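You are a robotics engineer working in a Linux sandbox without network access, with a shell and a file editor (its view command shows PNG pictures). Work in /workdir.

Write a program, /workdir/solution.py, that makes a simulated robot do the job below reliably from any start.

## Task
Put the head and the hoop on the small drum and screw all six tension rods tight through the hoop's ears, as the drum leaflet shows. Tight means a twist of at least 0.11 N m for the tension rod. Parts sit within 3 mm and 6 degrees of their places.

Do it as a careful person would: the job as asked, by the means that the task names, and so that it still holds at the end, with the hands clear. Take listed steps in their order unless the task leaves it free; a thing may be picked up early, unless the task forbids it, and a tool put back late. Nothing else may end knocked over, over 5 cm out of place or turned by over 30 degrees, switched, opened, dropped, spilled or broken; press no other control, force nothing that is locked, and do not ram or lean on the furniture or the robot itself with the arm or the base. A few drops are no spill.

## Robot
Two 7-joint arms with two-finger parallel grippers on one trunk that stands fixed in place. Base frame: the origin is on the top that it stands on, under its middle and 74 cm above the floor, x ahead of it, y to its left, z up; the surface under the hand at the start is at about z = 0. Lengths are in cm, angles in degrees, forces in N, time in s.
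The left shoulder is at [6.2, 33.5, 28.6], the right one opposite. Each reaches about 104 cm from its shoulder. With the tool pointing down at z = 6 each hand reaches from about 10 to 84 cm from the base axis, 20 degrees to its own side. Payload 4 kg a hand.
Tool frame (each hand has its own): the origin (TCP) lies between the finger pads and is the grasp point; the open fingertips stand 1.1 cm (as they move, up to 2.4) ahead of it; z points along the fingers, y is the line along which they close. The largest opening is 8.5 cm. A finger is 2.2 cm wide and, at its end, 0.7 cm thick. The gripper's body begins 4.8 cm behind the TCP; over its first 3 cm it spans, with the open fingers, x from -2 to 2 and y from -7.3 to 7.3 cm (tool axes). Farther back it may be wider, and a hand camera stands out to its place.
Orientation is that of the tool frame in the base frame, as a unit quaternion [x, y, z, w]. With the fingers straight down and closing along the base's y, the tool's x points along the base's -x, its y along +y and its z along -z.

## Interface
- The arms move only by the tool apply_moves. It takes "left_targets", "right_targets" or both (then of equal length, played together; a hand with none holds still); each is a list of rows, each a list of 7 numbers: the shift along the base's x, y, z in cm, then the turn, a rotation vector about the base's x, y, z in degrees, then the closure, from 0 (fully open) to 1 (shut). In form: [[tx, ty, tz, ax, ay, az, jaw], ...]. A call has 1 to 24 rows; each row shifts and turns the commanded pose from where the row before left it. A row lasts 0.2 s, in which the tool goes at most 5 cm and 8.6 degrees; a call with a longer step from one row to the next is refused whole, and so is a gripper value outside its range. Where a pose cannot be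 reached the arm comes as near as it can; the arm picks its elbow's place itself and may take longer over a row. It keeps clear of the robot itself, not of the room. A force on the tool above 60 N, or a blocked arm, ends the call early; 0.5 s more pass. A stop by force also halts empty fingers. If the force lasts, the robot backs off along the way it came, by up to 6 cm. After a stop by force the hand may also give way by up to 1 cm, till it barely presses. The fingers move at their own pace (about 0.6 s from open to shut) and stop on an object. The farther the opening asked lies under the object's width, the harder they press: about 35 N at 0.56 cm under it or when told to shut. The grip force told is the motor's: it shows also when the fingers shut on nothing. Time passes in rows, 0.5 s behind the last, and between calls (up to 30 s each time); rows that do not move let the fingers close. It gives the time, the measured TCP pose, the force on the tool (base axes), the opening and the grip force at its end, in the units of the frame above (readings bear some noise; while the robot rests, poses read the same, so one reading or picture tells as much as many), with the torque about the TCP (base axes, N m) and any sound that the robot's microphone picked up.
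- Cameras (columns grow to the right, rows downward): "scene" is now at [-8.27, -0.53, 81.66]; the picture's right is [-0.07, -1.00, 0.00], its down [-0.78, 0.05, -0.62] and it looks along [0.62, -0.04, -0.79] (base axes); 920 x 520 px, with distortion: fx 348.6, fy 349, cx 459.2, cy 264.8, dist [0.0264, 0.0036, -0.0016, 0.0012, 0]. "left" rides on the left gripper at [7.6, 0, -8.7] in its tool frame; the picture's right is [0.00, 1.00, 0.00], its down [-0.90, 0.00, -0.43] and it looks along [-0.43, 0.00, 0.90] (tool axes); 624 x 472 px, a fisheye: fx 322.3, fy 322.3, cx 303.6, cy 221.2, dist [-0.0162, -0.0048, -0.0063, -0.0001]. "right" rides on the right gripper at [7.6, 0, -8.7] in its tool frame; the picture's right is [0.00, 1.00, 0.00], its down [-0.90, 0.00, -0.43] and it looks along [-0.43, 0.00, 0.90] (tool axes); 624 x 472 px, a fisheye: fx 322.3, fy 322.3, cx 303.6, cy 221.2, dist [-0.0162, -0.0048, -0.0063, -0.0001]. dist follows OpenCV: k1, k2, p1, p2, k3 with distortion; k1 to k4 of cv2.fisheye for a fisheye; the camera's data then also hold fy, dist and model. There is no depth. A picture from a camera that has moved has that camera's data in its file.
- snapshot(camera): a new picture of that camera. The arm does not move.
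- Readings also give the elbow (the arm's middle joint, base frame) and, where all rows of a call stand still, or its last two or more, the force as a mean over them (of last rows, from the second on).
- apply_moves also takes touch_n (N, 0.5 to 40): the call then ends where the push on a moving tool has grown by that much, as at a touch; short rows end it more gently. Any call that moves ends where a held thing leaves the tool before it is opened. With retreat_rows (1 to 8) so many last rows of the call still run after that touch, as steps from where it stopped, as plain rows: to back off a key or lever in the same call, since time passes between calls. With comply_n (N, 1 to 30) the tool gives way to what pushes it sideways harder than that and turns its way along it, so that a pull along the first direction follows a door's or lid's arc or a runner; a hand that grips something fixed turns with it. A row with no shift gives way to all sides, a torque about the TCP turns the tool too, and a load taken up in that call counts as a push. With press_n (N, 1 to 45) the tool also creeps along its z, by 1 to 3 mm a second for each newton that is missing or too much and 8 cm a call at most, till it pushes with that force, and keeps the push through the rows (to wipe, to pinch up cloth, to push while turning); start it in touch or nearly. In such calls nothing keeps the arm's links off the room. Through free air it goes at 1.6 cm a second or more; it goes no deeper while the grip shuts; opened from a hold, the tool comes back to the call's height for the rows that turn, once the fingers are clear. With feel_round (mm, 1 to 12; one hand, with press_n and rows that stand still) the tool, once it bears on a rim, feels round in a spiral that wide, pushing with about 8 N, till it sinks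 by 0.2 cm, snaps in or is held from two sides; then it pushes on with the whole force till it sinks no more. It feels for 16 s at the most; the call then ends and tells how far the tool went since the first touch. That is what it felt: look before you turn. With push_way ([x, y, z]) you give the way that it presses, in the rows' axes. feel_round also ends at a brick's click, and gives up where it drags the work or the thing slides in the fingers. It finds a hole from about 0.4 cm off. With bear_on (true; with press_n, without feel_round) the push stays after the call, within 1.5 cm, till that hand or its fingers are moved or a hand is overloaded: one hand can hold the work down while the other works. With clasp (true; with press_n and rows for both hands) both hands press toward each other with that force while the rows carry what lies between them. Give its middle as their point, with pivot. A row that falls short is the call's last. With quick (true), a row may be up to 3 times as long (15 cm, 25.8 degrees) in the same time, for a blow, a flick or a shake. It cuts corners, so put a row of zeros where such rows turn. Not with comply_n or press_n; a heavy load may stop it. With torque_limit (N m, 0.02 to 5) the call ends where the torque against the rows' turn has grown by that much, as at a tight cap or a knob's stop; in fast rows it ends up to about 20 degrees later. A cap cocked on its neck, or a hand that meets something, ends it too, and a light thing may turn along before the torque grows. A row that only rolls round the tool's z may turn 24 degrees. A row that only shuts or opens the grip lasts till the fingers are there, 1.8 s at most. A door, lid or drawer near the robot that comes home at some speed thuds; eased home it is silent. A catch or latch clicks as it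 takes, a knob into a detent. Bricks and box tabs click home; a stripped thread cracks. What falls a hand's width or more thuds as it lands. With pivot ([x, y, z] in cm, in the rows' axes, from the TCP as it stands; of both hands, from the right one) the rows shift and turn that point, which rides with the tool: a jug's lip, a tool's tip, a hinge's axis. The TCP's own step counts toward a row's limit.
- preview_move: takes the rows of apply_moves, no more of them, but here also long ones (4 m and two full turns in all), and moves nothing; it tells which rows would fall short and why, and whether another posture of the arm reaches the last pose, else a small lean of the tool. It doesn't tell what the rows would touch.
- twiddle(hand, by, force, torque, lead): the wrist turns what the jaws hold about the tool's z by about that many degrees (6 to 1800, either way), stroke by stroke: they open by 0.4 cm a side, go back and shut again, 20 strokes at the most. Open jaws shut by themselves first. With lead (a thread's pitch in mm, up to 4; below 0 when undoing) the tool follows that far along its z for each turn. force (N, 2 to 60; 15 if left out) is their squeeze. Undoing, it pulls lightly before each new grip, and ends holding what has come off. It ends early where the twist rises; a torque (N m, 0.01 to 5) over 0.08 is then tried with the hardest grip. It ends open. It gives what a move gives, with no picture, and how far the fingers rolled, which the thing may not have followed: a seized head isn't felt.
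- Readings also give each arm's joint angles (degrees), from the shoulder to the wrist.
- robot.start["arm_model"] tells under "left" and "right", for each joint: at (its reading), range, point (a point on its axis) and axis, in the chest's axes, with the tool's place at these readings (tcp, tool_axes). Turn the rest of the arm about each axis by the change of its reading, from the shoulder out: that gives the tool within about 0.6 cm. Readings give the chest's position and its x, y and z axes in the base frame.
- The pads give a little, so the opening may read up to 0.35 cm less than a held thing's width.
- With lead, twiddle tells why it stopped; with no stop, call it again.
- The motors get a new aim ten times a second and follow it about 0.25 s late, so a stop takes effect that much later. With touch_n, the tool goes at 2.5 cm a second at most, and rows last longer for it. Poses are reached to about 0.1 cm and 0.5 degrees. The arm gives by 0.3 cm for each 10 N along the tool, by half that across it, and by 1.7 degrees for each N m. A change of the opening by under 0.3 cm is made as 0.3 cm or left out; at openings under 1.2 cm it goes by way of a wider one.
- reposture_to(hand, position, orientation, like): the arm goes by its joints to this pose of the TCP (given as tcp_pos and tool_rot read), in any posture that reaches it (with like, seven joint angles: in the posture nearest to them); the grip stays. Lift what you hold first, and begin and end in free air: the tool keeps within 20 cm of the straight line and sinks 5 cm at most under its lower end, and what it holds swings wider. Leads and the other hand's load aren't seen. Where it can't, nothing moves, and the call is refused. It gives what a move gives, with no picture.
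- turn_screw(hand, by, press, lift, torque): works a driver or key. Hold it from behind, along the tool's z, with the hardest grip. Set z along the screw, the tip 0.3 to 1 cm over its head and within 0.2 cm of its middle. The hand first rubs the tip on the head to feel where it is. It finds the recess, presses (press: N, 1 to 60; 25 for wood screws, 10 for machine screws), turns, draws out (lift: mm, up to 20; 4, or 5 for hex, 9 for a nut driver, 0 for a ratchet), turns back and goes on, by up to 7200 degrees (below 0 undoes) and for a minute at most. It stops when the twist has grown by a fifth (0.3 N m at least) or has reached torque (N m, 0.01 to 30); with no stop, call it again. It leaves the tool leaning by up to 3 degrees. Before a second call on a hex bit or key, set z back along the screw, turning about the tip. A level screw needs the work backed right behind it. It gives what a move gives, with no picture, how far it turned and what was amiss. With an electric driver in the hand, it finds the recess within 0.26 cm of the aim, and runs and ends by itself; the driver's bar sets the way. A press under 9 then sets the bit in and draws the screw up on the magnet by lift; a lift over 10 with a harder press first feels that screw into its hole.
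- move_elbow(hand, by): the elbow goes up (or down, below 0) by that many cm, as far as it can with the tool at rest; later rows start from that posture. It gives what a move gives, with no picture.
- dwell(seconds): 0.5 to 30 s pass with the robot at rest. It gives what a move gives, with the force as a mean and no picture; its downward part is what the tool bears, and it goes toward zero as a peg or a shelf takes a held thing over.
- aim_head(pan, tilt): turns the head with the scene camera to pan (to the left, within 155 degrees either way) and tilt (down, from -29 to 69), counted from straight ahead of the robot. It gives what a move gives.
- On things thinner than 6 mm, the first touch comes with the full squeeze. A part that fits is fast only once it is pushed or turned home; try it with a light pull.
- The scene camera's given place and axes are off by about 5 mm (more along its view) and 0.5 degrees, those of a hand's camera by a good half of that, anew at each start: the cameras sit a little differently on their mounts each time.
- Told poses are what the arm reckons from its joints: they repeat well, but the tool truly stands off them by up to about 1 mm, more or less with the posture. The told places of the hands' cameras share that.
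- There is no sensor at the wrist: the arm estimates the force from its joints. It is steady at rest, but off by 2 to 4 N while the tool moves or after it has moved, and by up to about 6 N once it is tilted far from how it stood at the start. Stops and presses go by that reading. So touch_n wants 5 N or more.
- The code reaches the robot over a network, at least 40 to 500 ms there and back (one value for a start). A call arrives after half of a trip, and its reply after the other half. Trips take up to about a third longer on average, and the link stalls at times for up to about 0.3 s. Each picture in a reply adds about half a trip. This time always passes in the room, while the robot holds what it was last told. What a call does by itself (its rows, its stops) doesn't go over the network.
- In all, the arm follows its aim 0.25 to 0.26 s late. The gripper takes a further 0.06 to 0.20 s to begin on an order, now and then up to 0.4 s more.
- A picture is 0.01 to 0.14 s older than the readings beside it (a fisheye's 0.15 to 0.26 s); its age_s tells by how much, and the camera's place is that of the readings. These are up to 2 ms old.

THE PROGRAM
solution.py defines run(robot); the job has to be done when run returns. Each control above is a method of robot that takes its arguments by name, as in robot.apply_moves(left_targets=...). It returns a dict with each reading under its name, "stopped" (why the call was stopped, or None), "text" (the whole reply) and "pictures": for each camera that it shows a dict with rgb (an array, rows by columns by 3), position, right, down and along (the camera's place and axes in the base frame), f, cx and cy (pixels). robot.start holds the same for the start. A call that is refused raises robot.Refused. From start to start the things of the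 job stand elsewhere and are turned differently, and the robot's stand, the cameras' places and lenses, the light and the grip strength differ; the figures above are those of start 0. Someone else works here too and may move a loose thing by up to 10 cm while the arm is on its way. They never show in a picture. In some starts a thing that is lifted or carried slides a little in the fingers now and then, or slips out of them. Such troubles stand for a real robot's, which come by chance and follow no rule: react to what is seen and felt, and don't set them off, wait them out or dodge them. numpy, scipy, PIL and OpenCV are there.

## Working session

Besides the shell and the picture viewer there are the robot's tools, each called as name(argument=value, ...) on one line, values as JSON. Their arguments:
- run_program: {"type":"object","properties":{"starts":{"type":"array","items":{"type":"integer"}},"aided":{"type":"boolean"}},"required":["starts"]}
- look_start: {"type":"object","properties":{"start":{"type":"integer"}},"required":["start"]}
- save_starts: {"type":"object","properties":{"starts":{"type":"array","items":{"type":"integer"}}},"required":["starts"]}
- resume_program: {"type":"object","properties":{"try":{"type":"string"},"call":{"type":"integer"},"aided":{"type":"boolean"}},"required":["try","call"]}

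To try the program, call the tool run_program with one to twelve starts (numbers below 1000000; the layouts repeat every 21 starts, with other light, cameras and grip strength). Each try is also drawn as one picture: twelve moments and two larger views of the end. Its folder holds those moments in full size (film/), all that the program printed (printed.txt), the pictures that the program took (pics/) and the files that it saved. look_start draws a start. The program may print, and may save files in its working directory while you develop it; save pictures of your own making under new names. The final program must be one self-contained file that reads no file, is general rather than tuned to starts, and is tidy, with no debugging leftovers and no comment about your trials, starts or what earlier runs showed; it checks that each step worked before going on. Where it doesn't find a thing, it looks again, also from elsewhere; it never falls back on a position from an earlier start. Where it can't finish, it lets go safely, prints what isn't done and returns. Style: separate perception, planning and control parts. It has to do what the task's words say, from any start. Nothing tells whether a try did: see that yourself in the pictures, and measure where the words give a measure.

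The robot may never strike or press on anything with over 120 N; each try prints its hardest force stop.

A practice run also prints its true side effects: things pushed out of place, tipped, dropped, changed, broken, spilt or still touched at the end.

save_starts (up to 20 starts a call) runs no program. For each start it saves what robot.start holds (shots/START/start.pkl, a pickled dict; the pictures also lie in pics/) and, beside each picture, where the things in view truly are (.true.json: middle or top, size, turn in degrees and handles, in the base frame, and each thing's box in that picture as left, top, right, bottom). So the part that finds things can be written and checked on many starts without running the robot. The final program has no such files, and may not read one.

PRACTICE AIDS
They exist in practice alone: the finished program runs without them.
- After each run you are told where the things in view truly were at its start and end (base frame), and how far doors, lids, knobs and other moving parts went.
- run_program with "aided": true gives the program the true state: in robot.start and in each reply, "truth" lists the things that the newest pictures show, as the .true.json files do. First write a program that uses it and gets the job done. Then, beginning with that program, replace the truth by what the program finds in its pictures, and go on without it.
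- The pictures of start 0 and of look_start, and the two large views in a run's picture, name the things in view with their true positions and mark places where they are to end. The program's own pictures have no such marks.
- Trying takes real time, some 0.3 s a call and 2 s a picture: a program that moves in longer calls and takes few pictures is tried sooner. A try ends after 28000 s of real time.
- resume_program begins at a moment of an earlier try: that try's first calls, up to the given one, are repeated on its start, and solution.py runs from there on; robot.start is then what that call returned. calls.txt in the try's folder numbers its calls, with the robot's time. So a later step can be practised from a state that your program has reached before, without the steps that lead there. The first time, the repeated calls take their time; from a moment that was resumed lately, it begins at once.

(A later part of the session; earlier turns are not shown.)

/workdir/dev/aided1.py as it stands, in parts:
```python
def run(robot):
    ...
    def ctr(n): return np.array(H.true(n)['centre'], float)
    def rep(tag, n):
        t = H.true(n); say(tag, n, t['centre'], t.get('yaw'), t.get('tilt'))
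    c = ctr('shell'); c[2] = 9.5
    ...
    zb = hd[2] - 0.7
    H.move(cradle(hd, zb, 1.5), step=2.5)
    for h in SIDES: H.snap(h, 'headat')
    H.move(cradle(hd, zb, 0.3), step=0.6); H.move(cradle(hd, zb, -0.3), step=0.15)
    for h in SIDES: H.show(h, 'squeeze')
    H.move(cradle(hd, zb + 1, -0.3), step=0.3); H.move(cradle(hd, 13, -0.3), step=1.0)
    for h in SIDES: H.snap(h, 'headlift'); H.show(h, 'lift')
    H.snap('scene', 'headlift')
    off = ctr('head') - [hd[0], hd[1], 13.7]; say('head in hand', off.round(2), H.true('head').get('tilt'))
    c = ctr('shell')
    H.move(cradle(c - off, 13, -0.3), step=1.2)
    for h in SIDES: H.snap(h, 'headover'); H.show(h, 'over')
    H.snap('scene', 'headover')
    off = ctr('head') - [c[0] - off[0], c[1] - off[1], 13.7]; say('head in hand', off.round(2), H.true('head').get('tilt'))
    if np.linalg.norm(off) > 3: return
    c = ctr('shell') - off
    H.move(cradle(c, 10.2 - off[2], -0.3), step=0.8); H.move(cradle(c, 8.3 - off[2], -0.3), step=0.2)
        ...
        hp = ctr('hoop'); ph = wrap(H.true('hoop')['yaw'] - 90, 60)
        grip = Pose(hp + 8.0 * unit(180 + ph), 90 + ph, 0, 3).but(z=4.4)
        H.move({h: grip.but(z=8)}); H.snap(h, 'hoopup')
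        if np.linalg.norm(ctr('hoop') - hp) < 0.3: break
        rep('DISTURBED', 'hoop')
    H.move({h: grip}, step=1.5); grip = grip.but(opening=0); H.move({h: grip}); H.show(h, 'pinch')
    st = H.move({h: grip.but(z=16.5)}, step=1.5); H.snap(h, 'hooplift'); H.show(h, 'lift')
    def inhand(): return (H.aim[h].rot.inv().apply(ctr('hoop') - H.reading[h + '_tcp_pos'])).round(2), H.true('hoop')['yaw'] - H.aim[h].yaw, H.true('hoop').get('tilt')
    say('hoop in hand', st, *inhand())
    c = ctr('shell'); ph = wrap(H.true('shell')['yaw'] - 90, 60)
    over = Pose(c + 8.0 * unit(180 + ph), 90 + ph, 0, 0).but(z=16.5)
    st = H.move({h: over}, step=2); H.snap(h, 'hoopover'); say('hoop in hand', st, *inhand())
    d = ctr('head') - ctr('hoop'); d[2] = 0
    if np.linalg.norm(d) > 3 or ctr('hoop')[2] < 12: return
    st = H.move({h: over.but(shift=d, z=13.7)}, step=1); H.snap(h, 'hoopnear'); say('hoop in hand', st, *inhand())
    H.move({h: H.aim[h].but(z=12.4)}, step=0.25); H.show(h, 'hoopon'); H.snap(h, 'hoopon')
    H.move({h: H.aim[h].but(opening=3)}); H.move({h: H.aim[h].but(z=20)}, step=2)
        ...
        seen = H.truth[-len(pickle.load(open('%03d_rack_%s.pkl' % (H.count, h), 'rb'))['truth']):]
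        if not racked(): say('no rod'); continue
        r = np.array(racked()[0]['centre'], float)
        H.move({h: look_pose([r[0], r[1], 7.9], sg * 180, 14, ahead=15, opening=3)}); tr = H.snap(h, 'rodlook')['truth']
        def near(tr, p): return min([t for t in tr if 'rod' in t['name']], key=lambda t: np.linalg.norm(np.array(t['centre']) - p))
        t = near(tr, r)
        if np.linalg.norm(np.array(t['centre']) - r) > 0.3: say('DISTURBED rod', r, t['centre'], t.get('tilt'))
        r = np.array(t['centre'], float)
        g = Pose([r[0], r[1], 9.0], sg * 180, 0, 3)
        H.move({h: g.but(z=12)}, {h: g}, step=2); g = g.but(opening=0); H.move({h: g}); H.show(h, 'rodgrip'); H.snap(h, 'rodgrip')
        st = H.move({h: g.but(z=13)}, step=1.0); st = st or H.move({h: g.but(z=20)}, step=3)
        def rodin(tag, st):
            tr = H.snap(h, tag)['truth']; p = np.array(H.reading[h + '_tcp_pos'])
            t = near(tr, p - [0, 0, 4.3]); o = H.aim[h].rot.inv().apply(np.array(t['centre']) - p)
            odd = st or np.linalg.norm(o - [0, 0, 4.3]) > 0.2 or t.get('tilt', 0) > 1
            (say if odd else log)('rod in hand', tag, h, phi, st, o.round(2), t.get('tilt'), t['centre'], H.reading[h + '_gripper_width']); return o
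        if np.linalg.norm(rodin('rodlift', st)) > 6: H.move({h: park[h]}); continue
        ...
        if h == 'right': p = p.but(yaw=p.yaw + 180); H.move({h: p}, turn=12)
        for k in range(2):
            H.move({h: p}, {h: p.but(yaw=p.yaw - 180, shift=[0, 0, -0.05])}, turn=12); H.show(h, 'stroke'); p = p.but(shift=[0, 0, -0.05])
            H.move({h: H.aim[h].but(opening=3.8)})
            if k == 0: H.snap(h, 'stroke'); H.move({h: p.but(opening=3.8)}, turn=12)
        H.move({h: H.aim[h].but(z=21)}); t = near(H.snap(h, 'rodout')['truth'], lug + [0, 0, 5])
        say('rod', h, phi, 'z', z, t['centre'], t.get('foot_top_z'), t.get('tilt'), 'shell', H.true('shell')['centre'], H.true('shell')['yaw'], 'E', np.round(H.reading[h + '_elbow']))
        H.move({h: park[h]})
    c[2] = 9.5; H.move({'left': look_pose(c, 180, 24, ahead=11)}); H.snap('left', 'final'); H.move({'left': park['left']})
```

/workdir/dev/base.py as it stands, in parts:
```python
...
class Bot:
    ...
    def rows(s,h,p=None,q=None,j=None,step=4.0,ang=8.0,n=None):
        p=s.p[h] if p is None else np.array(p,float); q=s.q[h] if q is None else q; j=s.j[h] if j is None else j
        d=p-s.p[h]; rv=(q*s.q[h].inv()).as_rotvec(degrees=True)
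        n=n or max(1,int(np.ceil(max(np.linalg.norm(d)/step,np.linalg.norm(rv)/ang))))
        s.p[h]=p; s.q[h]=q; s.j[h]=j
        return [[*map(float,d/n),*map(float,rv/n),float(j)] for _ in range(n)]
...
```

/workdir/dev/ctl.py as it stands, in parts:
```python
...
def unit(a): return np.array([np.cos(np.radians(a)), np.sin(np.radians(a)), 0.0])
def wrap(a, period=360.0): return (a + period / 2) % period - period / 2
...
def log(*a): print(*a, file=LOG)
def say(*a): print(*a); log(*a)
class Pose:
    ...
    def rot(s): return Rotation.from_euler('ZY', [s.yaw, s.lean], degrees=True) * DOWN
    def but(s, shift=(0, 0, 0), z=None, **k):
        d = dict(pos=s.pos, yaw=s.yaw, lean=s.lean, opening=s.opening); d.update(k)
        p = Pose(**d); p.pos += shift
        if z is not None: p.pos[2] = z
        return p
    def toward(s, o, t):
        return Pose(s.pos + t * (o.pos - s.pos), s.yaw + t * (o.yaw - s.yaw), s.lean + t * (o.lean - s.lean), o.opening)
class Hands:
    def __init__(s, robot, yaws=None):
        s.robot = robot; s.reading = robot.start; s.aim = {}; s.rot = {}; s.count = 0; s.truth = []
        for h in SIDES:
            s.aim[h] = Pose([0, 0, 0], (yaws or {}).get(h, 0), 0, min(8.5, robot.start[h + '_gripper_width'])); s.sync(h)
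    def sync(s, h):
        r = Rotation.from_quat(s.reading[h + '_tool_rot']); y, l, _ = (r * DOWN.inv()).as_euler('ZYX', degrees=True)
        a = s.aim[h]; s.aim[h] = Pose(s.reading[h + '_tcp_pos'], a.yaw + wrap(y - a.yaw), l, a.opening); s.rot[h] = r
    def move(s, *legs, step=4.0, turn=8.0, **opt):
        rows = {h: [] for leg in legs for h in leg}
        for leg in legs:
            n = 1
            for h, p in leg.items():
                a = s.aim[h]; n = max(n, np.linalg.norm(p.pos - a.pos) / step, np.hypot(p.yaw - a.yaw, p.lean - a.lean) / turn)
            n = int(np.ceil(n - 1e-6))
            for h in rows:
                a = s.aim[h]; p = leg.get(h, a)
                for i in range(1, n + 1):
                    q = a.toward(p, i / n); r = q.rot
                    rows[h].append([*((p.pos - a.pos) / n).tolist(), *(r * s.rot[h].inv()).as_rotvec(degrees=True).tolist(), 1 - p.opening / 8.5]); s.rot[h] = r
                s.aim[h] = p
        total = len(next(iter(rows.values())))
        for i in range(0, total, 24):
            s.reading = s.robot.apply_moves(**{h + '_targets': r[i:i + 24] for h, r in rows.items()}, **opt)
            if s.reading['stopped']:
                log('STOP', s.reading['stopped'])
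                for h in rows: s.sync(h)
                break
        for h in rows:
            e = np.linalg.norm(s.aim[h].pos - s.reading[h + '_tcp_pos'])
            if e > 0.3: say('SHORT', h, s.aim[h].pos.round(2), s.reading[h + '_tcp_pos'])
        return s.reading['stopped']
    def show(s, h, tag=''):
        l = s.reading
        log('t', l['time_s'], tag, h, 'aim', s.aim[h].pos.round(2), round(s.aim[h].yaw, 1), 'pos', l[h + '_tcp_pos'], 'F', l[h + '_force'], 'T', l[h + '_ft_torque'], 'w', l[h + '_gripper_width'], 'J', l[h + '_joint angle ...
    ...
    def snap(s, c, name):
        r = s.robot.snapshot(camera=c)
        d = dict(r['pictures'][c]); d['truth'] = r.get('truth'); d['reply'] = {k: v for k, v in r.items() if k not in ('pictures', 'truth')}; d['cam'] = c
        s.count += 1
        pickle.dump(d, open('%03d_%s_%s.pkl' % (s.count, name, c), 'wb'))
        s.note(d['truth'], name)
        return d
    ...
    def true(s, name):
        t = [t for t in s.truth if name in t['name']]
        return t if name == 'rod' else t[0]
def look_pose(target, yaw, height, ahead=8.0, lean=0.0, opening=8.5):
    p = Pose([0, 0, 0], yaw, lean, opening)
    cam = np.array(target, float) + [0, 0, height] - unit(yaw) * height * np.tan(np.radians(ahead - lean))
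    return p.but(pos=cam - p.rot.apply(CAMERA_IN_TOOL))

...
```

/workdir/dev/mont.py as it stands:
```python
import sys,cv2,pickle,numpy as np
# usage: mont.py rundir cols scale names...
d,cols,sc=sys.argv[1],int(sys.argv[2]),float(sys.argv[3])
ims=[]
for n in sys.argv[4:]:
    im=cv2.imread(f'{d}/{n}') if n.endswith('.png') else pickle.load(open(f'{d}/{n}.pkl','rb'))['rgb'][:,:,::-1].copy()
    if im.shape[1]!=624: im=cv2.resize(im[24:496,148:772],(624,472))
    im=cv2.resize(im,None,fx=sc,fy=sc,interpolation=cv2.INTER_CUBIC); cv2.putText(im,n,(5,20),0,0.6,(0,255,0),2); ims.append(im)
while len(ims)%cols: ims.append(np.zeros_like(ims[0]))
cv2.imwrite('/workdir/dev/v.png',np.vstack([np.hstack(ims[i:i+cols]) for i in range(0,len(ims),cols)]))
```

View /workdir/dev/v.png

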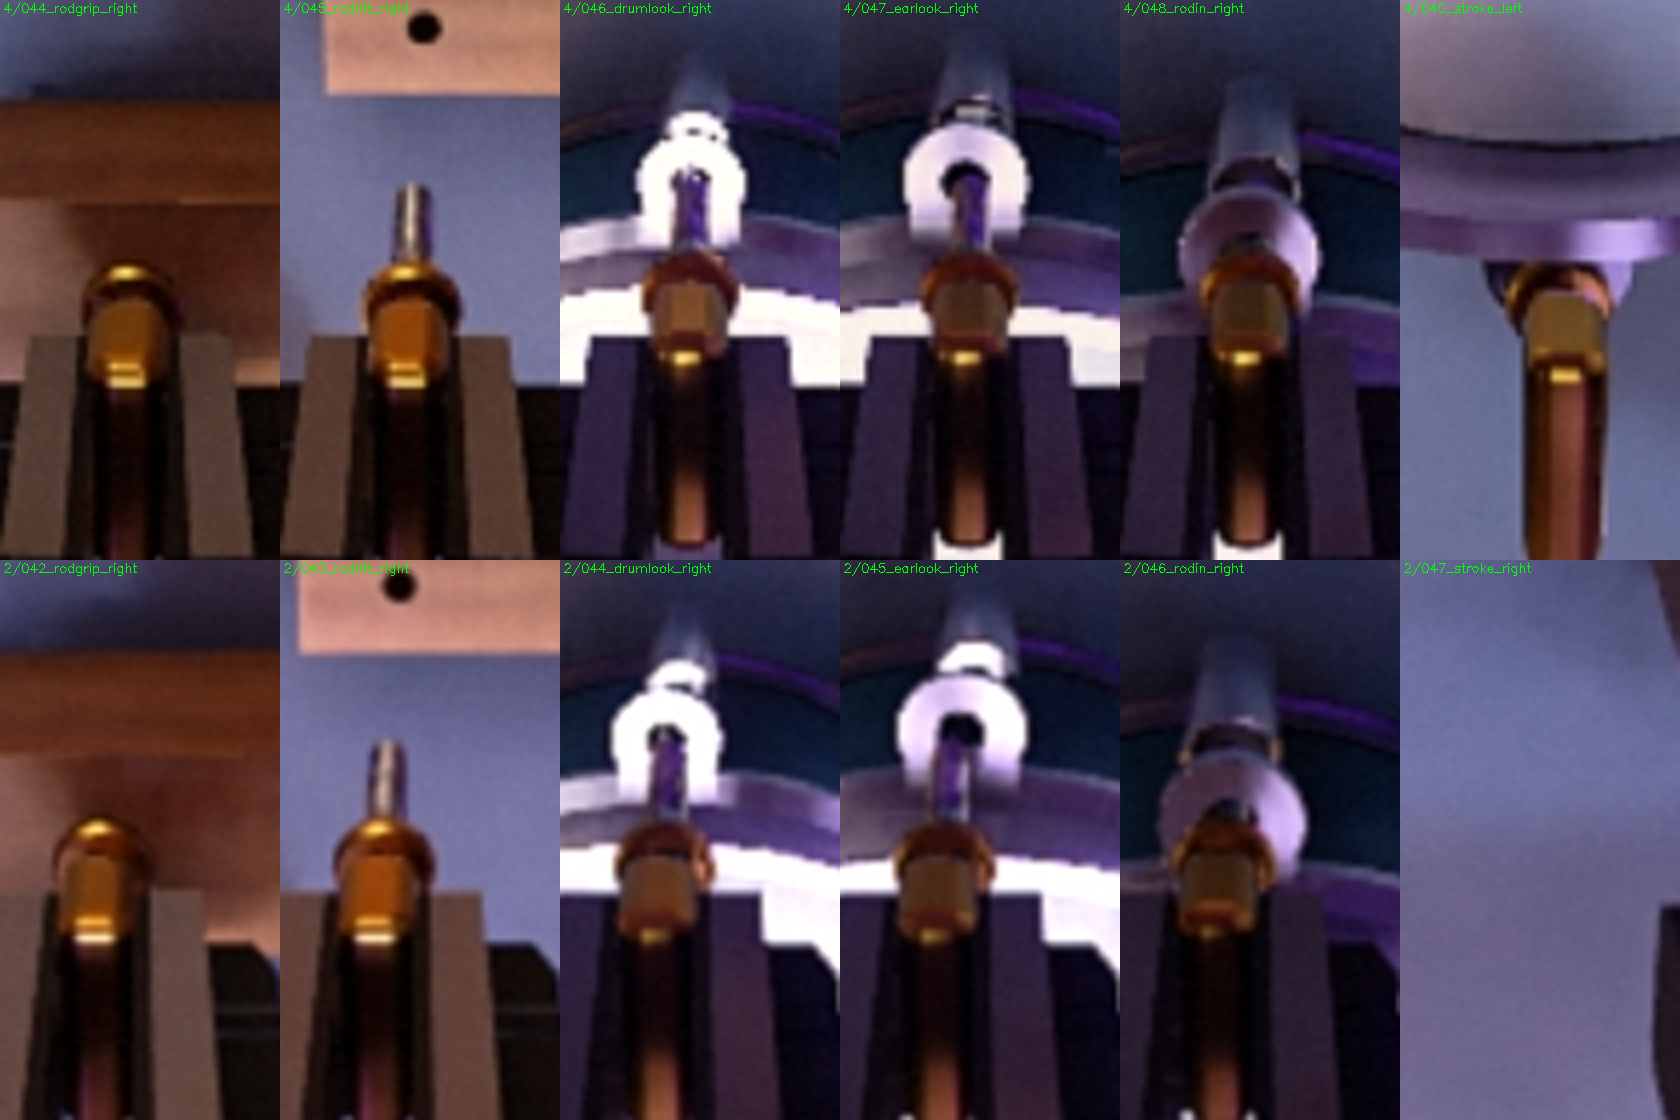

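```bash
cd /workdir; grep -n "" runs/012_start1/calls.txt | sed -n '72,92p' | cut -c1-150; grep -n "earlook\| in left" runs/012_start1/log.txt | cut -c1-200; ls runs/012_start1/*earlook*
```

```text
72:72 117.9 s apply_moves
73:73 118.1 s snapshot
74:74 121.5 s apply_moves
75:75 121.8 s snapshot
76:76 123.4 s apply_moves
77:77 123.7 s snapshot
78:78 126.9 s apply_moves
79:79 127.3 s snapshot
80:80 131.4 s apply_moves
81:81 133.7 s apply_moves
82:82 133.9 s snapshot
83:83 137.9 s apply_moves
84:84 142.3 s apply_moves
85:85 143.9 s apply_moves
86:86 145.1 s apply_moves
87:87 145.4 s snapshot
88:88 148.7 s apply_moves
89:89 149.0 s snapshot
90:90 151.0 s apply_moves
91:91 151.3 s snapshot
92:92 153.2 s apply_moves
46:   NEWROD earlook [49.9, -2.3, 13.0] -90.0 0
47:rod in hand earlook left 90 None [0.06 0.02 4.29] 0 [49.9, -2.3, 13.0] 0.81
49:t 126.9 in left aim [49.94 -2.27 14.47] 270.0 pos [49.94, -2.27, 14.47] F [0.1, -0.2, 1.5] T [0.0, -0.01, 0.12] w 0.81 J [49.8, 43.1, 20.6, 75.1, -15.1, 64.5, -117.8] E [25.08, 11.31, 59.11]
61:   NEWROD earlook [50.0, -21.0, 13.0] 90.0 1
62:rod in hand earlook right -90 None [ 0.1  -0.01  4.46] 1 [50.0, -21.0, 13.0] 0.81
82:   NEWROD earlook [47.1, -19.8, 13.7] -136.0 1
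83:rod in hand earlook left 30 None [0.02 0.13 4.49] 1 [47.1, -19.8, 13.7] 0.81
85:t 208.4 in left aim [ 46.99 -19.77  18.19] 224.3 pos [46.99, -19.77, 18.19] F [2.3, 0.7, 0.5] T [-0.12, 0.28, 0.16] w 0.81 J [54.7, 56.3, 7.7, 38.8, -5.6, 84.3, -94.3] E [26.7, 4.71, 51.89]
runs/012_start1/036_earlook_left.pkl
runs/012_start1/045_earlook_right.pkl
runs/012_start1/054_earlook_left.pkl
```

```bash
cd /workdir; cat dev/ctl.py > solution.py; cat >> solution.py <<'EOF'
def run(robot):
    H = Hands(robot, {'left': 270, 'right': -180}); h = 'left'; H.aim[h].opening = 0
    def rod(tag=''):
        tr = robot.snapshot(camera=h)['truth']; l = H.reading
        t = [t for t in tr if 'rod' in t['name'] and t['centre'][0] < 60][0]; s = [t for t in tr if 'shell' in t['name']][0]
        print(tag, l[h + '_tcp_pos'], round(H.aim[h].yaw, 1), 'F', l[h + '_force'], 'Tz', l[h + '_ft_torque'][2], 'rod', t['centre'], t['yaw'], t['tilt'], t['foot_top_z'], 'shell', s['centre'][:2], s['yaw'])
        return t
    lug = np.array([50, -2.2, 0.]); at = Pose(lug, 225, 0, 0)
    H.move({h: at.but(z=17.4)}); H.move({h: at.but(z=16.2)}, step=0.3); rod('ear')
    for off in (0.5, 0.4, 0.33, 0.27, 0.21, 0.15, 0.1, 0.0):
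        p = at.but(shift=[off, 0, 0])
        H.move({h: p.but(z=15.3)}, step=0.3); H.move({h: p.but(z=14.0)}, step=0.2, touch_n=6); t = rod('off %.2f' % off)
        if t['foot_top_z'][0] < 6.95: break
        H.move({h: H.aim[h].but(z=15.3)}, step=0.3)
    z = H.aim[h].pos[2]; p = at.but(z=z, pos=[t['centre'][0], t['centre'][1], 0]); total = 0
    for k in range(16):
        H.move({h: p}); y0 = p.yaw
        st = H.move({h: p.but(yaw=p.yaw - 180, shift=[0, 0, -0.05])}, turn=12 if k < 10 else 4, torque_limit=0.3); total += y0 - H.aim[h].yaw; p = p.but(shift=[0, 0, -0.05])
        if st or k in (0, 1): rod('stroke %d total %.1f %s' % (k, total, st))
        if st: break
        H.move({h: H.aim[h].but(opening=3.8)}, {h: p.but(opening=3.8)}, turn=12)
    for tq in (0.2, 0.2, 0.35):
        t0 = H.reading['time_s']
        H.reading = robot.twiddle(hand=h, by=30, force=30, torque=tq, lead=1.0); H.sync(h)
        print(H.reading['time_s'] - t0, H.reading[h + '_gripper_width'], [x for x in H.reading['text'].split('\n') if not x.startswith(('left', 'right', 'chest', 'head', 'time'))]); rod('twiddle')
        H.aim[h].opening = 0; H.move({h: H.aim[h].but()})
    for k in range(4):
        H.move({h: H.aim[h].but(yaw=H.aim[h].yaw - 1.0)}, {h: H.aim[h].but(yaw=H.aim[h].yaw - 1.0)}); rod('plus1')
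EOF
```

```text
(no output)
```

resume_program(try="012_start1", call=77, aided=true)

```text
start 1: the program ran to its end; ended at 340 s after 86 calls; force stops 0; side effects: drum rod3 is still touched; picture: runs/013_start1/film.png
truly, at the start (base frame, cm): drum head middle [47.0, -37.0, 4.5], turned 90.0 degrees; drum hoop middle [47.0, 14.0, 2.1], turned 90.0 degrees; tension rod middle [63.8, -26.5, 4.7], turned -180.0 degrees; tension rod middle [63.8, -33.0, 4.7], turned -180.0 degrees; tension rod middle [63.8, -39.5, 4.7], turned -180.0 degrees; tension rod middle [63.8, 3.5, 4.7], turned -180.0 degrees; tension rod middle [63.8, 10.0, 4.7], turned -180.0 degrees; tension rod middle [63.8, 16.5, 4.7], turned -180.0 degrees; small drum shell middle [50.0, -11.5, 5.3], turned 90.0 degrees; small drum tray middle [52.0, -11.5, 2.5], turned 90.0 degrees; drum leaflet middle [20.4, -3.1, 13.3], turned 84.0 degrees
truly, at the end (base frame, cm): drum head middle [48.3, -11.2, 9.0], turned 72.0 degrees; drum hoop middle [48.3, -11.1, 10.1], turned 73.0 degrees; tension rod middle [63.8, -26.5, 4.7], turned -180.0 degrees; tension rod middle [63.8, -33.0, 4.7], turned -180.0 degrees; tension rod middle [63.8, -39.5, 4.7], turned -180.0 degrees; tension rod middle [51.2, -2.3, 9.6], turned -154.0 degrees; tension rod middle [63.8, 10.0, 4.7], turned -180.0 degrees; tension rod middle [63.8, 16.5, 4.7], turned -180.0 degrees; small drum shell middle [48.2, -11.1, 5.3], turned 71.0 degrees; small drum tray middle [52.0, -11.5, 2.5], turned 90.0 degrees; drum leaflet middle [20.4, -3.1, 13.3], turned 84.0 degrees; reel deck zero button middle [59.2, -77.5, 15.4], slid to -0.0 (shut 0.0, open 0.2)
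truly, parts that move: reel deck zero button slides from 0 (shut) to 2 (open) mm: -0 at the start, -0 to -0 on the way, -0 at the end; reel deck stop button slides from 0 (shut) to 2 (open) mm: -0 at the start, -0 to -0 on the way, -0 at the end; reel deck play button slides from 0 (shut) to 2 (open) mm: -0 at the start, -0 to -0 on the way, -0 at the end
-2.1, 14.48]
SHORT left [50.2  -2.1  14.12] [50.32, -1.98, 14.46]
SHORT left [50.2  -2.1  14.12] [50.19, -2.12, 14.5]
SHORT left [50.2  -2.1  14.12] [50.17, -2.1, 14.49]
SHORT left [50.2  -2.1  14.07] [50.35, -1.96, 14.42]
SHORT left [50.2  -2.1  14.07] [50.16, -2.17, 14.48]
SHORT left [50.2  -2.1  14.07] [50.16, -2.13, 14.44]
SHORT left [50.2  -2.1  14.02] [50.28, -1.93, 14.39]
SHORT left [50.2  -2.1  14.02] [50.21, -2.09, 14.43]
SHORT left [50.2  -2.1  14.02] [50.18, -2.07, 14.46]
SHORT left [50.2  -2.1  13.97] [50.32, -1.98, 14.41]
SHORT left [50.2  -2.1  13.97] [50.18, -2.1, 14.42]
SHORT left [50.2  -2.1  13.97] [50.15, -2.12, 14.46]
SHORT left [50.2  -2.1  13.92] [50.27, -1.92, 14.4]
SHORT left [50.2  -2.1  13.92] [50.27, -2.13, 14.52]
SHORT left [50.2  -2.1  13.92] [50.18, -2.04, 14.45]
SHORT left [50.2  -2.1  13.87] [50.3, -2.0, 14.39]
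SHORT left [50.2  -2.1  13.87] [50.25, -2.1, 14.45]
SHORT left [50.2  -2.1  13.87] [50.22, -2.07, 14.43]
stroke 12 total 2162.8 stopped in row 3 (left hand): the torque grew by the amount asked; the commanded pose is now the measured one [50.44, -2.22, 14.43] 222.2 F [-1.4, -1.7, -3.7] Tz 0.06 rod [50.5, -2.2, 9.6] -138.0 0 [6.3, 12.8] shell [49.8, -11.5] 86.0
12.0 1.36 ['fingers rolled: 2.0', 'strokes: 2', 'stopped: the twist at the wrist rose to the torque asked for']
twiddle [50.46, -2.25, 14.43] 216.6 F [-1.6, -0.9, -0.7] Tz 0.05 rod [50.7, -2.2, 9.6] -143.0 0 [6.3, 12.8] shell [49.2, -11.4] 81.0
10.899999999999977 1.36 ['fingers rolled: 2.0', 'strokes: 2', 'stopped: the twist at the wrist rose to the torque asked for']
twiddle [50.52, -2.29, 14.38] 212.8 F [-0.1, -1.4, -2.6] Tz -0.02 rod [50.9, -2.2, 9.6] -147.0 0 [6.3, 12.8] shell [48.8, -11.3] 77.0
11.200000000000045 1.36 ['fingers rolled: 1.0', 'strokes: 2', 'stopped: the twist at the wrist rose to the torque asked for']
twiddle [50.63, -2.38, 14.45] 208.2 F [0.9, 0.1, -2.4] Tz 0.03 rod [51.1, -2.3, 9.6] -152.0 0 [6.3, 12.8] shell [48.3, -11.2] 73.0
plus1 [50.65, -2.41, 14.45] 207.2 F [1.0, -0.6, -2.2] Tz 0.38 rod [51.1, -2.3, 9.6] -152.0 0 [6.3, 12.8] shell [48.3, -11.2] 73.0
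plus1 [50.67, -2.41, 14.45] 206.2 F [0.8, -0.3, -1.8] Tz 0.58 rod [51.1, -2.3, 9.6] -152.0 0 [6.3, 12.8] shell [48.3, -11.2] 73.0
plus1 [50.73, -2.45, 14.42] 205.2 F [2.9, -1.5, -3.2] Tz 0.61 rod [51.1, -2.3, 9.6] -153.0 0 [6.3, 12.8] shell [48.3, -11.2] 72.0
plus1 [50.77, -2.44, 14.42] 204.2 F [3.3, -2.3, -1.5] Tz 0.49 rod [51.2, -2.3, 9.6] -154.0 0 [6.3, 12.8] shell [48.2, -11.1] 71.0
```

```bash
cd /workdir; grep -v SHORT runs/013_start1/printed.txt | head -9 | cut -c1-200
```

```text
ear [50.04, -2.22, 16.12] 225.0 F [1.0, -0.4, -0.6] Tz 0.17 rod [50.1, -2.2, 11.9] -135.0 1 [8.6, 15.1] shell [50.0, -11.5] 90.0
off 0.50 [50.52, -2.2, 14.71] 225.3 F [0.0, -0.3, -0.9] Tz 0.07 rod [50.6, -2.2, 10.5] -135.0 1 [7.2, 13.7] shell [50.0, -11.5] 90.0
off 0.40 [50.43, -2.26, 14.74] 225.3 F [-0.5, -0.7, -2.3] Tz 0.23 rod [50.5, -2.3, 10.5] -135.0 1 [7.2, 13.7] shell [50.0, -11.5] 90.0
off 0.33 [50.3, -2.21, 14.73] 224.8 F [-0.1, 0.0, 0.0] Tz 0.17 rod [50.4, -2.2, 10.5] -135.0 0 [7.2, 13.7] shell [50.0, -11.5] 90.0
off 0.27 [50.18, -2.21, 14.57] 224.8 F [0.8, -0.7, -0.1] Tz 0.14 rod [50.2, -2.3, 10.3] -135.0 1 [7.0, 13.6] shell [50.0, -11.5] 90.0
off 0.21 [50.3, -2.18, 14.72] 225.3 F [0.2, -1.4, -1.3] Tz 0.12 rod [50.4, -2.2, 10.5] -135.0 0 [7.2, 13.7] shell [50.0, -11.5] 90.0
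off 0.15 [50.14, -2.15, 14.47] 224.8 F [0.0, -1.3, -0.1] Tz 0.1 rod [50.2, -2.1, 10.2] -135.0 0 [6.9, 13.4] shell [50.1, -11.4] 89.0
stroke 0 total 180.0 None [50.35, -1.98, 14.42] 45.0 F [0.6, 1.6, -3.0] Tz -0.05 rod [50.3, -2.1, 10.1] 45.0 0 [6.9, 13.4] shell [50.1, -11.4] 89.0
stroke 1 total 360.0 None [50.3, -1.9, 14.39] 45.0 F [0.3, 2.4, -0.6] Tz 0.08 rod [50.2, -2.1, 10.1] -135.0 0 [6.8, 13.3] shell [50.1, -11.4] 89.0
```

```bash
cd /workdir; sed -n '/^def run/,$p' runs/009_start0/solution.py; grep -E "^t " runs/009_start0/printed.txt | cut -c1-110 | sed -n '1,14p'; grep "stroke" runs/012_start1/log.txt | cut -c1-100
```

```text
def run(robot):
    b=Bot(robot)
    h='left'
    def rod():
        r=robot.snapshot(camera='left')
        for t in r['truth']:
            if 'rod' in t['name'] and t['centre'][0]<60: print('   ROD',t['centre'],t['yaw'],t['tilt'],t['foot_top_z'])
            if 'shell' in t['name']: print('   SHELL',t['centre'],t['yaw'])
    def roll(deg,n,j,dz=0,**kw):
        b.last=robot.apply_moves(left_targets=[[0,0,dz/n,0,0,-deg/n,j]]*n+[[0,0,0,0,0,0,j]]*kw.pop('rest',0),**kw)
        l=b.last; yaw=(R.from_quat(l[h+'_tool_rot'])*DOWN.inv()).as_euler('zyx',degrees=True)[0]
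        print('t',l['time_s'],'roll',deg,n,'pos',l[h+'_tcp_pos'],'yaw %.1f'%yaw,'F',l[h+'_force'],'T',l[h+'_ft_torque'],'w',l[h+'_gripper_width'],'J',l[h+'_joint angles'],l['stopped'])
    o=jaw(3.8)
    roll(0,1,o)
    b.go('left',[50.05,7.9,13.9],ori(270),j=o)
    b.last=robot.move_elbow(hand=h,by=25); b.show(h)
    for n in (24,21,18,15,12):
        roll(180,n,o); roll(-180,n,o)
    b.last=robot.move_elbow(hand=h,by=25); b.show(h)
    for i in range(6):
        roll(0,1,1)
        for k in range(6):
            roll(30,4,1,dz=-0.008)
            if abs(b.last['left_ft_torque'][2])>0.45: break
        else:
            rod(); roll(0,1,o); roll(-180,22,o); continue
        rod(); roll(0,1,o); rod()
        break
t 153.5 roll 0 1 pos [50.09, 7.83, 13.75] yaw -90.3 F [0.7, -0.5, -0.6] T [0.32, 0.01, 0.03] w 3.77 J [65.9, 5
t 162.0 roll 180 24 pos [50.08, 7.96, 13.94] yaw 90.2 F [-0.5, -1.0, -0.9] T [0.08, -0.08, 0.05] w 3.77 J [16.
t 167.4 roll -180 24 pos [50.03, 7.91, 13.9] yaw -89.7 F [-1.0, 0.8, 0.4] T [-0.18, -0.13, -0.02] w 3.77 J [44
t 172.2 roll 180 21 pos [50.07, 7.99, 13.88] yaw 90.0 F [-0.1, 0.1, -0.6] T [0.08, -0.2, -0.09] w 3.77 J [15.9
t 177.1 roll -180 21 pos [50.04, 7.89, 13.89] yaw -89.7 F [0.4, -0.8, 0.6] T [0.2, 0.02, -0.15] w 3.77 J [44.6
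t 181.3 roll 180 18 pos [50.06, 8.0, 13.86] yaw 90.2 F [0.5, -0.5, -0.1] T [0.18, 0.02, 0.03] w 3.77 J [15.9, 
t 185.5 roll -180 18 pos [50.05, 7.97, 13.91] yaw -89.5 F [0.8, -1.1, -0.6] T [0.03, 0.0, -0.1] w 3.77 J [44.6
t 189.1 roll 180 15 pos [50.02, 8.01, 13.88] yaw 90.1 F [-0.3, -1.6, 0.1] T [0.34, -0.11, 0.03] w 3.77 J [16.0
t 192.7 roll -180 15 pos [50.03, 7.95, 13.9] yaw -89.6 F [-0.1, -1.6, 0.1] T [0.18, -0.22, -0.05] w 3.77 J [44
t 196.0 roll 180 12 pos [50.06, 7.9, 13.96] yaw 90.0 F [-0.1, -0.4, -1.1] T [0.04, 0.06, -0.02] w 3.77 J [9.1,
t 199.4 roll -180 12 pos [50.04, 7.86, 13.94] yaw -89.7 F [-1.1, 0.1, -0.1] T [-0.05, -0.19, -0.18] w 3.77 J [
t 202.7 roll 0 1 pos [50.09, 7.97, 13.91] yaw -89.8 F [0.9, -1.0, 0.5] T [0.08, -0.21, 0.01] w 0.79 J [37.1, 3
t 204.1 roll 30 4 pos [50.08, 7.97, 13.9] yaw -119.7 F [0.0, 0.0, 0.8] T [0.0, -0.28, -0.03] w 0.79 J [32.2, 3
t 205.6 roll 30 4 pos [50.07, 7.99, 13.89] yaw -150.0 F [1.4, 0.3, -1.1] T [0.07, 0.08, 0.16] w 0.79 J [27.5, 
t 131.4 stroke left aim [50.   -2.2  14.42] 90.0 pos [50.14, -2.05, 14.45] F [0.7, 4.0, -2.3] T [0.0
   MOVED stroke tension rod [49.9, -2.2, 10.2] -> [50.1, -2.2, 10.1] 90.0 0
t 142.3 stroke left aim [50.   -2.2  14.37] 90.0 pos [50.07, -1.95, 14.42] F [1.0, 4.6, -1.4] T [0.2
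t 175.7 stroke right aim [ 50.   -20.8   14.55] -270.0 pos [50.08, -20.77, 14.63] F [1.5, 0.7, -0.8]
   MOVED stroke drum head [50.1, -11.6, 9.0] -> [39.9, -26.0, 9.0] -136.0 0
   MOVED stroke drum hoop [50.1, -11.5, 10.1] -> [39.8, -26.1, 10.1] -136.0 0
   NEWROD stroke [46.6, -19.6, 10.2] 89.0 0
   NEWROD stroke [33.2, -32.5, 10.1] 45.0 0
   MOVED stroke small drum shell [50.1, -11.5, 5.3] -> [39.9, -26.0, 5.3] -136.0 0
t 185.8 stroke right aim [ 50.  -20.8  14.5] -270.0 pos [50.02, -20.77, 14.6] F [-0.3, 1.4, 0.2] T [
```

```bash
cd /workdir; python dev/mont.py runs/012_start4 4 0.75 001_park_left 009_headup_left 011_headat_left 016_headover_left 019_headon_left 022_headoff_right 023_headcheck_left 027_hoopup_left 029_hoopover_left 030_hoopnear_left 032_hoopcheck_left 034_rodlook_left
```

```text
(no output)
```

View /workdir/dev/v.png

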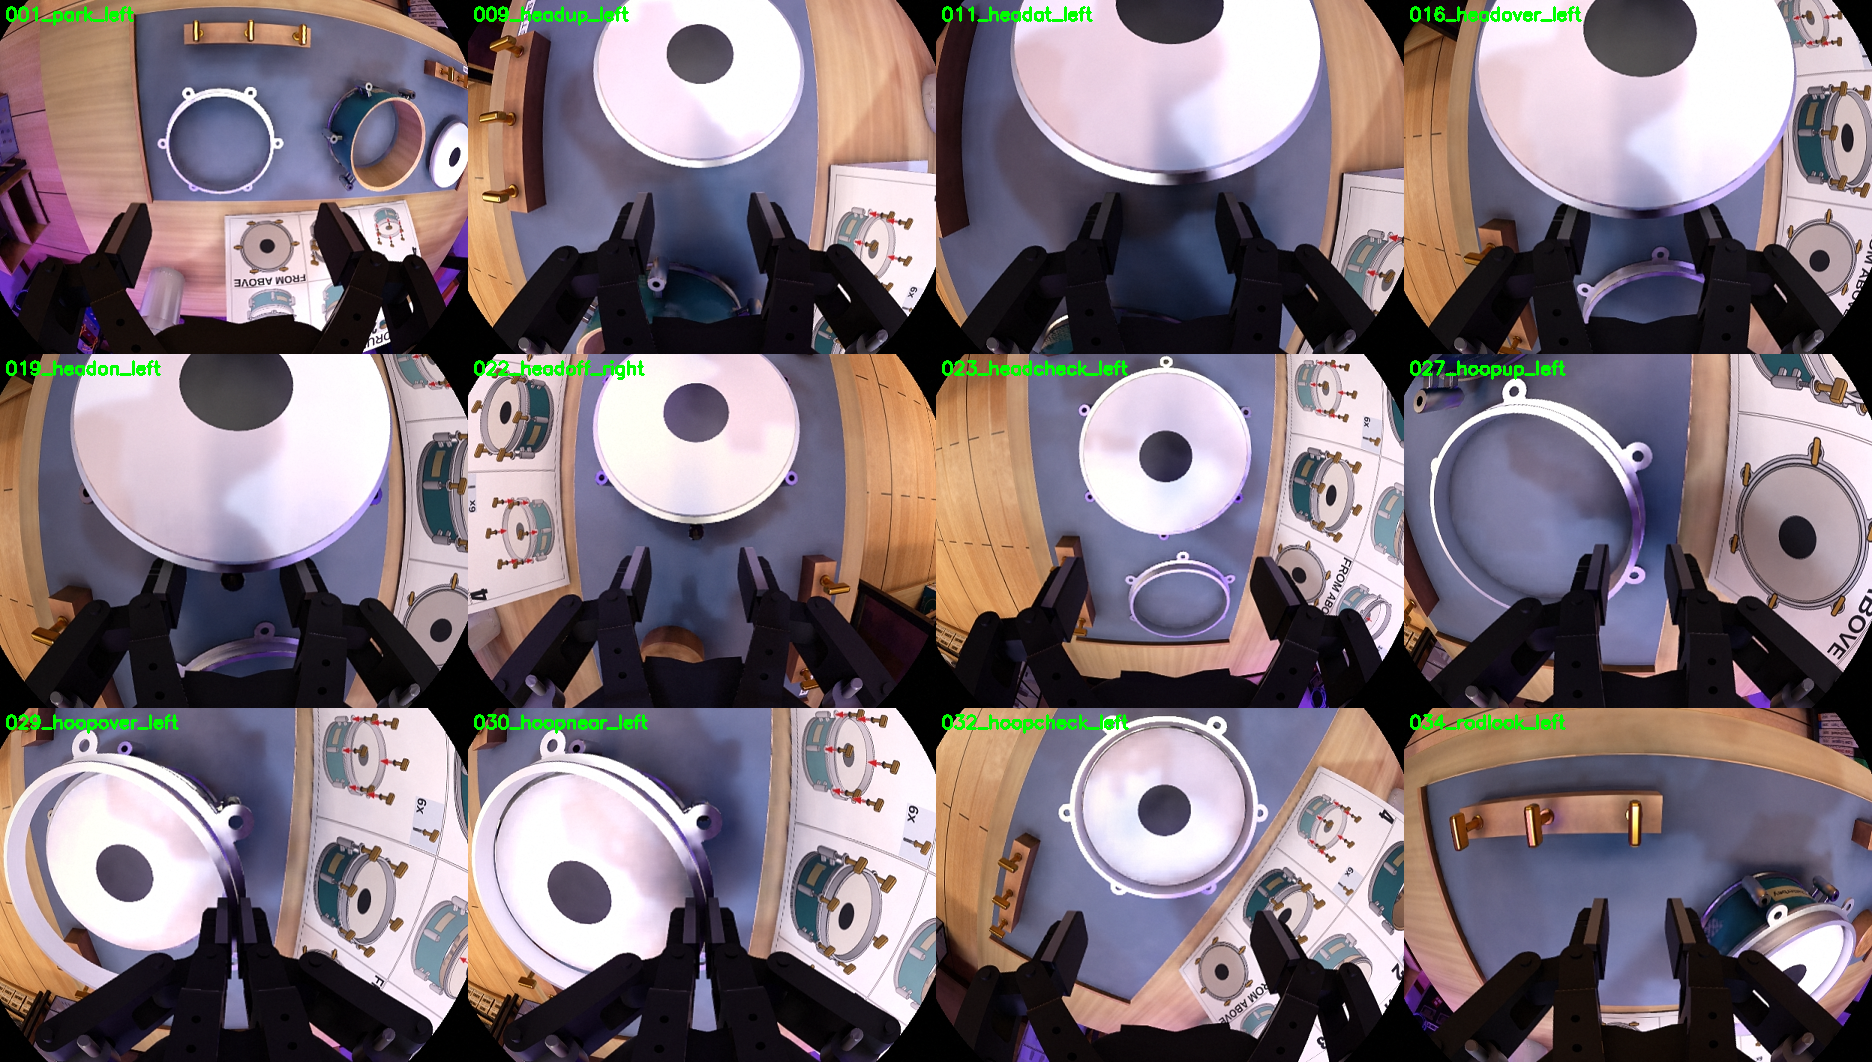

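```bash
cd /workdir; python - <<'EOF'
s=open('dev/ctl.py').read()
old=s[s.index("                    q = a.toward(p, i / n)"):s.index("                s.aim[h] = p\n")]
new='''                    q = a.toward(p, i / n)
                    d = np.round(q.pos - s.pos[h], 2); w = np.round((q.rot * s.rot[h].inv()).as_rotvec(degrees=True), 2)
                    if q.lean == a.lean and turn > 8.5: d[:] = 0; w[:2] = 0
                    rows[h].append([*d.tolist(), *w.tolist(), 1 - p.opening / 8.5]); s.rot[h] = Rotation.from_rotvec(w, degrees=True) * s.rot[h]; s.pos[h] = s.pos[h] + d
'''
s=s.replace(old,new).replace("s.rot = {};","s.rot = {}; s.pos = {};").replace("s.rot[h] = r\n    def move","s.rot[h] = r; s.pos[h] = s.aim[h].pos\n    def move").replace("say('SHORT'","log('SHORT'")
open('dev/ctl.py','w').write(s)
s=open('dev/aided1.py').read()
a=s.index("        g = Pose([r[0], r[1], 9.0]"); b=s.index("    c[2] = 9.5; H.move({'left': look_pose(c, 180")
s=s[:a]+'''        g = Pose([r[0], r[1], 8.5], sg * 180, 0, 3)
        H.move({h: g.but(z=11.5)}, step=2); t = near(H.snap(h, 'rodup')['truth'], r)
        if np.linalg.norm(np.array(t['centre']) - r) > 0.3: say('DISTURBED rod', r, t['centre'], t.get('tilt'))
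        H.move({h: g}, step=1.5); g = g.but(opening=0); H.move({h: g}); H.show(h, 'rodgrip'); H.snap(h, 'rodgrip')
        st = H.move({h: g.but(z=12.5)}, step=1.0); st = st or H.move({h: g.but(z=20)}, step=3)
        first = []
        def rodin(tag, st):
            tr = H.snap(h, tag)['truth']; p = np.array(H.reading[h + '_tcp_pos'])
            t = near(tr, p - [0, 0, 3.8]); o = H.aim[h].rot.inv().apply(np.array(t['centre']) - p)
            odd = st or np.linalg.norm(o - (first[-1] if first else [0, 0, 3.9])) > 0.3 or t.get('tilt', 0) > 1; first.append(o)
            (say if odd else log)('rod in hand', tag, h, phi, st, o.round(2), t.get('tilt'), t['centre'], H.reading[h + '_gripper_width']); return o
        if np.linalg.norm(rodin('rodlift', st)) > 6: H.move({h: park[h].but(opening=0)}); H.snap(h, 'lost'); H.move({h: park[h]}); continue
        c = ctr('shell'); ph = phi + wrap(H.true('shell')['yaw'] - 90, 60)
        lug = c + 9.3 * unit(ph); yaw = sg * np.clip(180 + sg * ph, 210, 240)
        at = Pose(lug, yaw, 0, 0); side = 1 if np.dot(unit(yaw + 90), unit(ph + sg)) > 0 else -1
        st = H.move({h: at.but(shift=-4 * unit(yaw) + 6 * side * unit(yaw + 90), z=20)}); o = rodin('drumlook', st)
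        if np.linalg.norm(o) > 6: H.move({h: park[h].but(opening=0)}); H.snap(h, 'lost'); H.move({h: park[h]}); continue
        c = ctr('shell'); lug = c + 9.3 * unit(ph); ear = ctr('hoop') + 9.3 * unit(phi + wrap(H.true('hoop')['yaw'] - 90, 60))
        z0 = 3.25 + o[2]
        st = H.move({h: at.but(pos=ear, z=19)}, {h: at.but(pos=ear, z=10.0 + z0)}, step=2); o = rodin('earlook', st)
        if np.linalg.norm(o) > 6: H.move({h: at.but(z=25)}); H.snap(h, 'lost'); H.move({h: park[h]}); continue
        st = H.move({h: at.but(pos=ear, z=8.7 + z0)}, {h: at.but(pos=lug, z=7.8 + z0)}, {h: at.but(pos=lug, z=6.4 + z0)}, step=0.3, touch_n=6); H.show(h, 'in'); z = H.reading[h + '_tcp_pos'][2]
        t = near(H.snap(h, 'rodin')['truth'], lug + [0, 0, 5])
        if t['foot_top_z'][0] > 7.05: say('insert failed', h, phi, z, t['centre'], lug.round(2), ear.round(2)); H.move({h: H.aim[h].but(z=20)}); return
        p = at.but(pos=lug, z=z); end = max(yaw - 180, 50 if h == 'left' else -280)
        H.move({h: p})
        for k in range(2):
            H.move({h: p}, {h: p.but(yaw=end)}, turn=12, torque_limit=0.35); H.show(h, 'stroke')
            H.move({h: H.aim[h].but(opening=3.8)}); p = p.but(yaw=end + 180)
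            if k == 0: H.move({h: p.but(opening=3.8)}, turn=12); H.snap(h, 'stroke')
        H.move({h: H.aim[h].but(z=21)}); t = near(H.snap(h, 'rodout')['truth'], lug + [0, 0, 5])
        (say if t['foot_top_z'][0] > 6.85 else log)('rod', h, phi, 'z', z, t['centre'], t.get('foot_top_z'), t.get('tilt'), 'shell', H.true('shell')['centre'], H.true('shell')['yaw'], 'E', np.round(H.reading[h + '_elbow']))
        H.move({h: park[h]})
'''+s[b:]
s=s.replace("say('hoop in hand'","(say if st or abs(inhand()[0][2]-2.55)>0.3 else log)('hoop in hand'").replace("say('head in hand'","(say if np.linalg.norm(off)>0.3 else log)('head in hand'").replace("t = H.true(n); say(tag","t = H.true(n); (log if tag=='placed' else say)(tag")
open('dev/aided1.py','w').write(s)
EOF
cat dev/ctl.py dev/aided1.py > solution.py; python -c "import ast;ast.parse(open('solution.py').read())"
```

```text
(no output)
```

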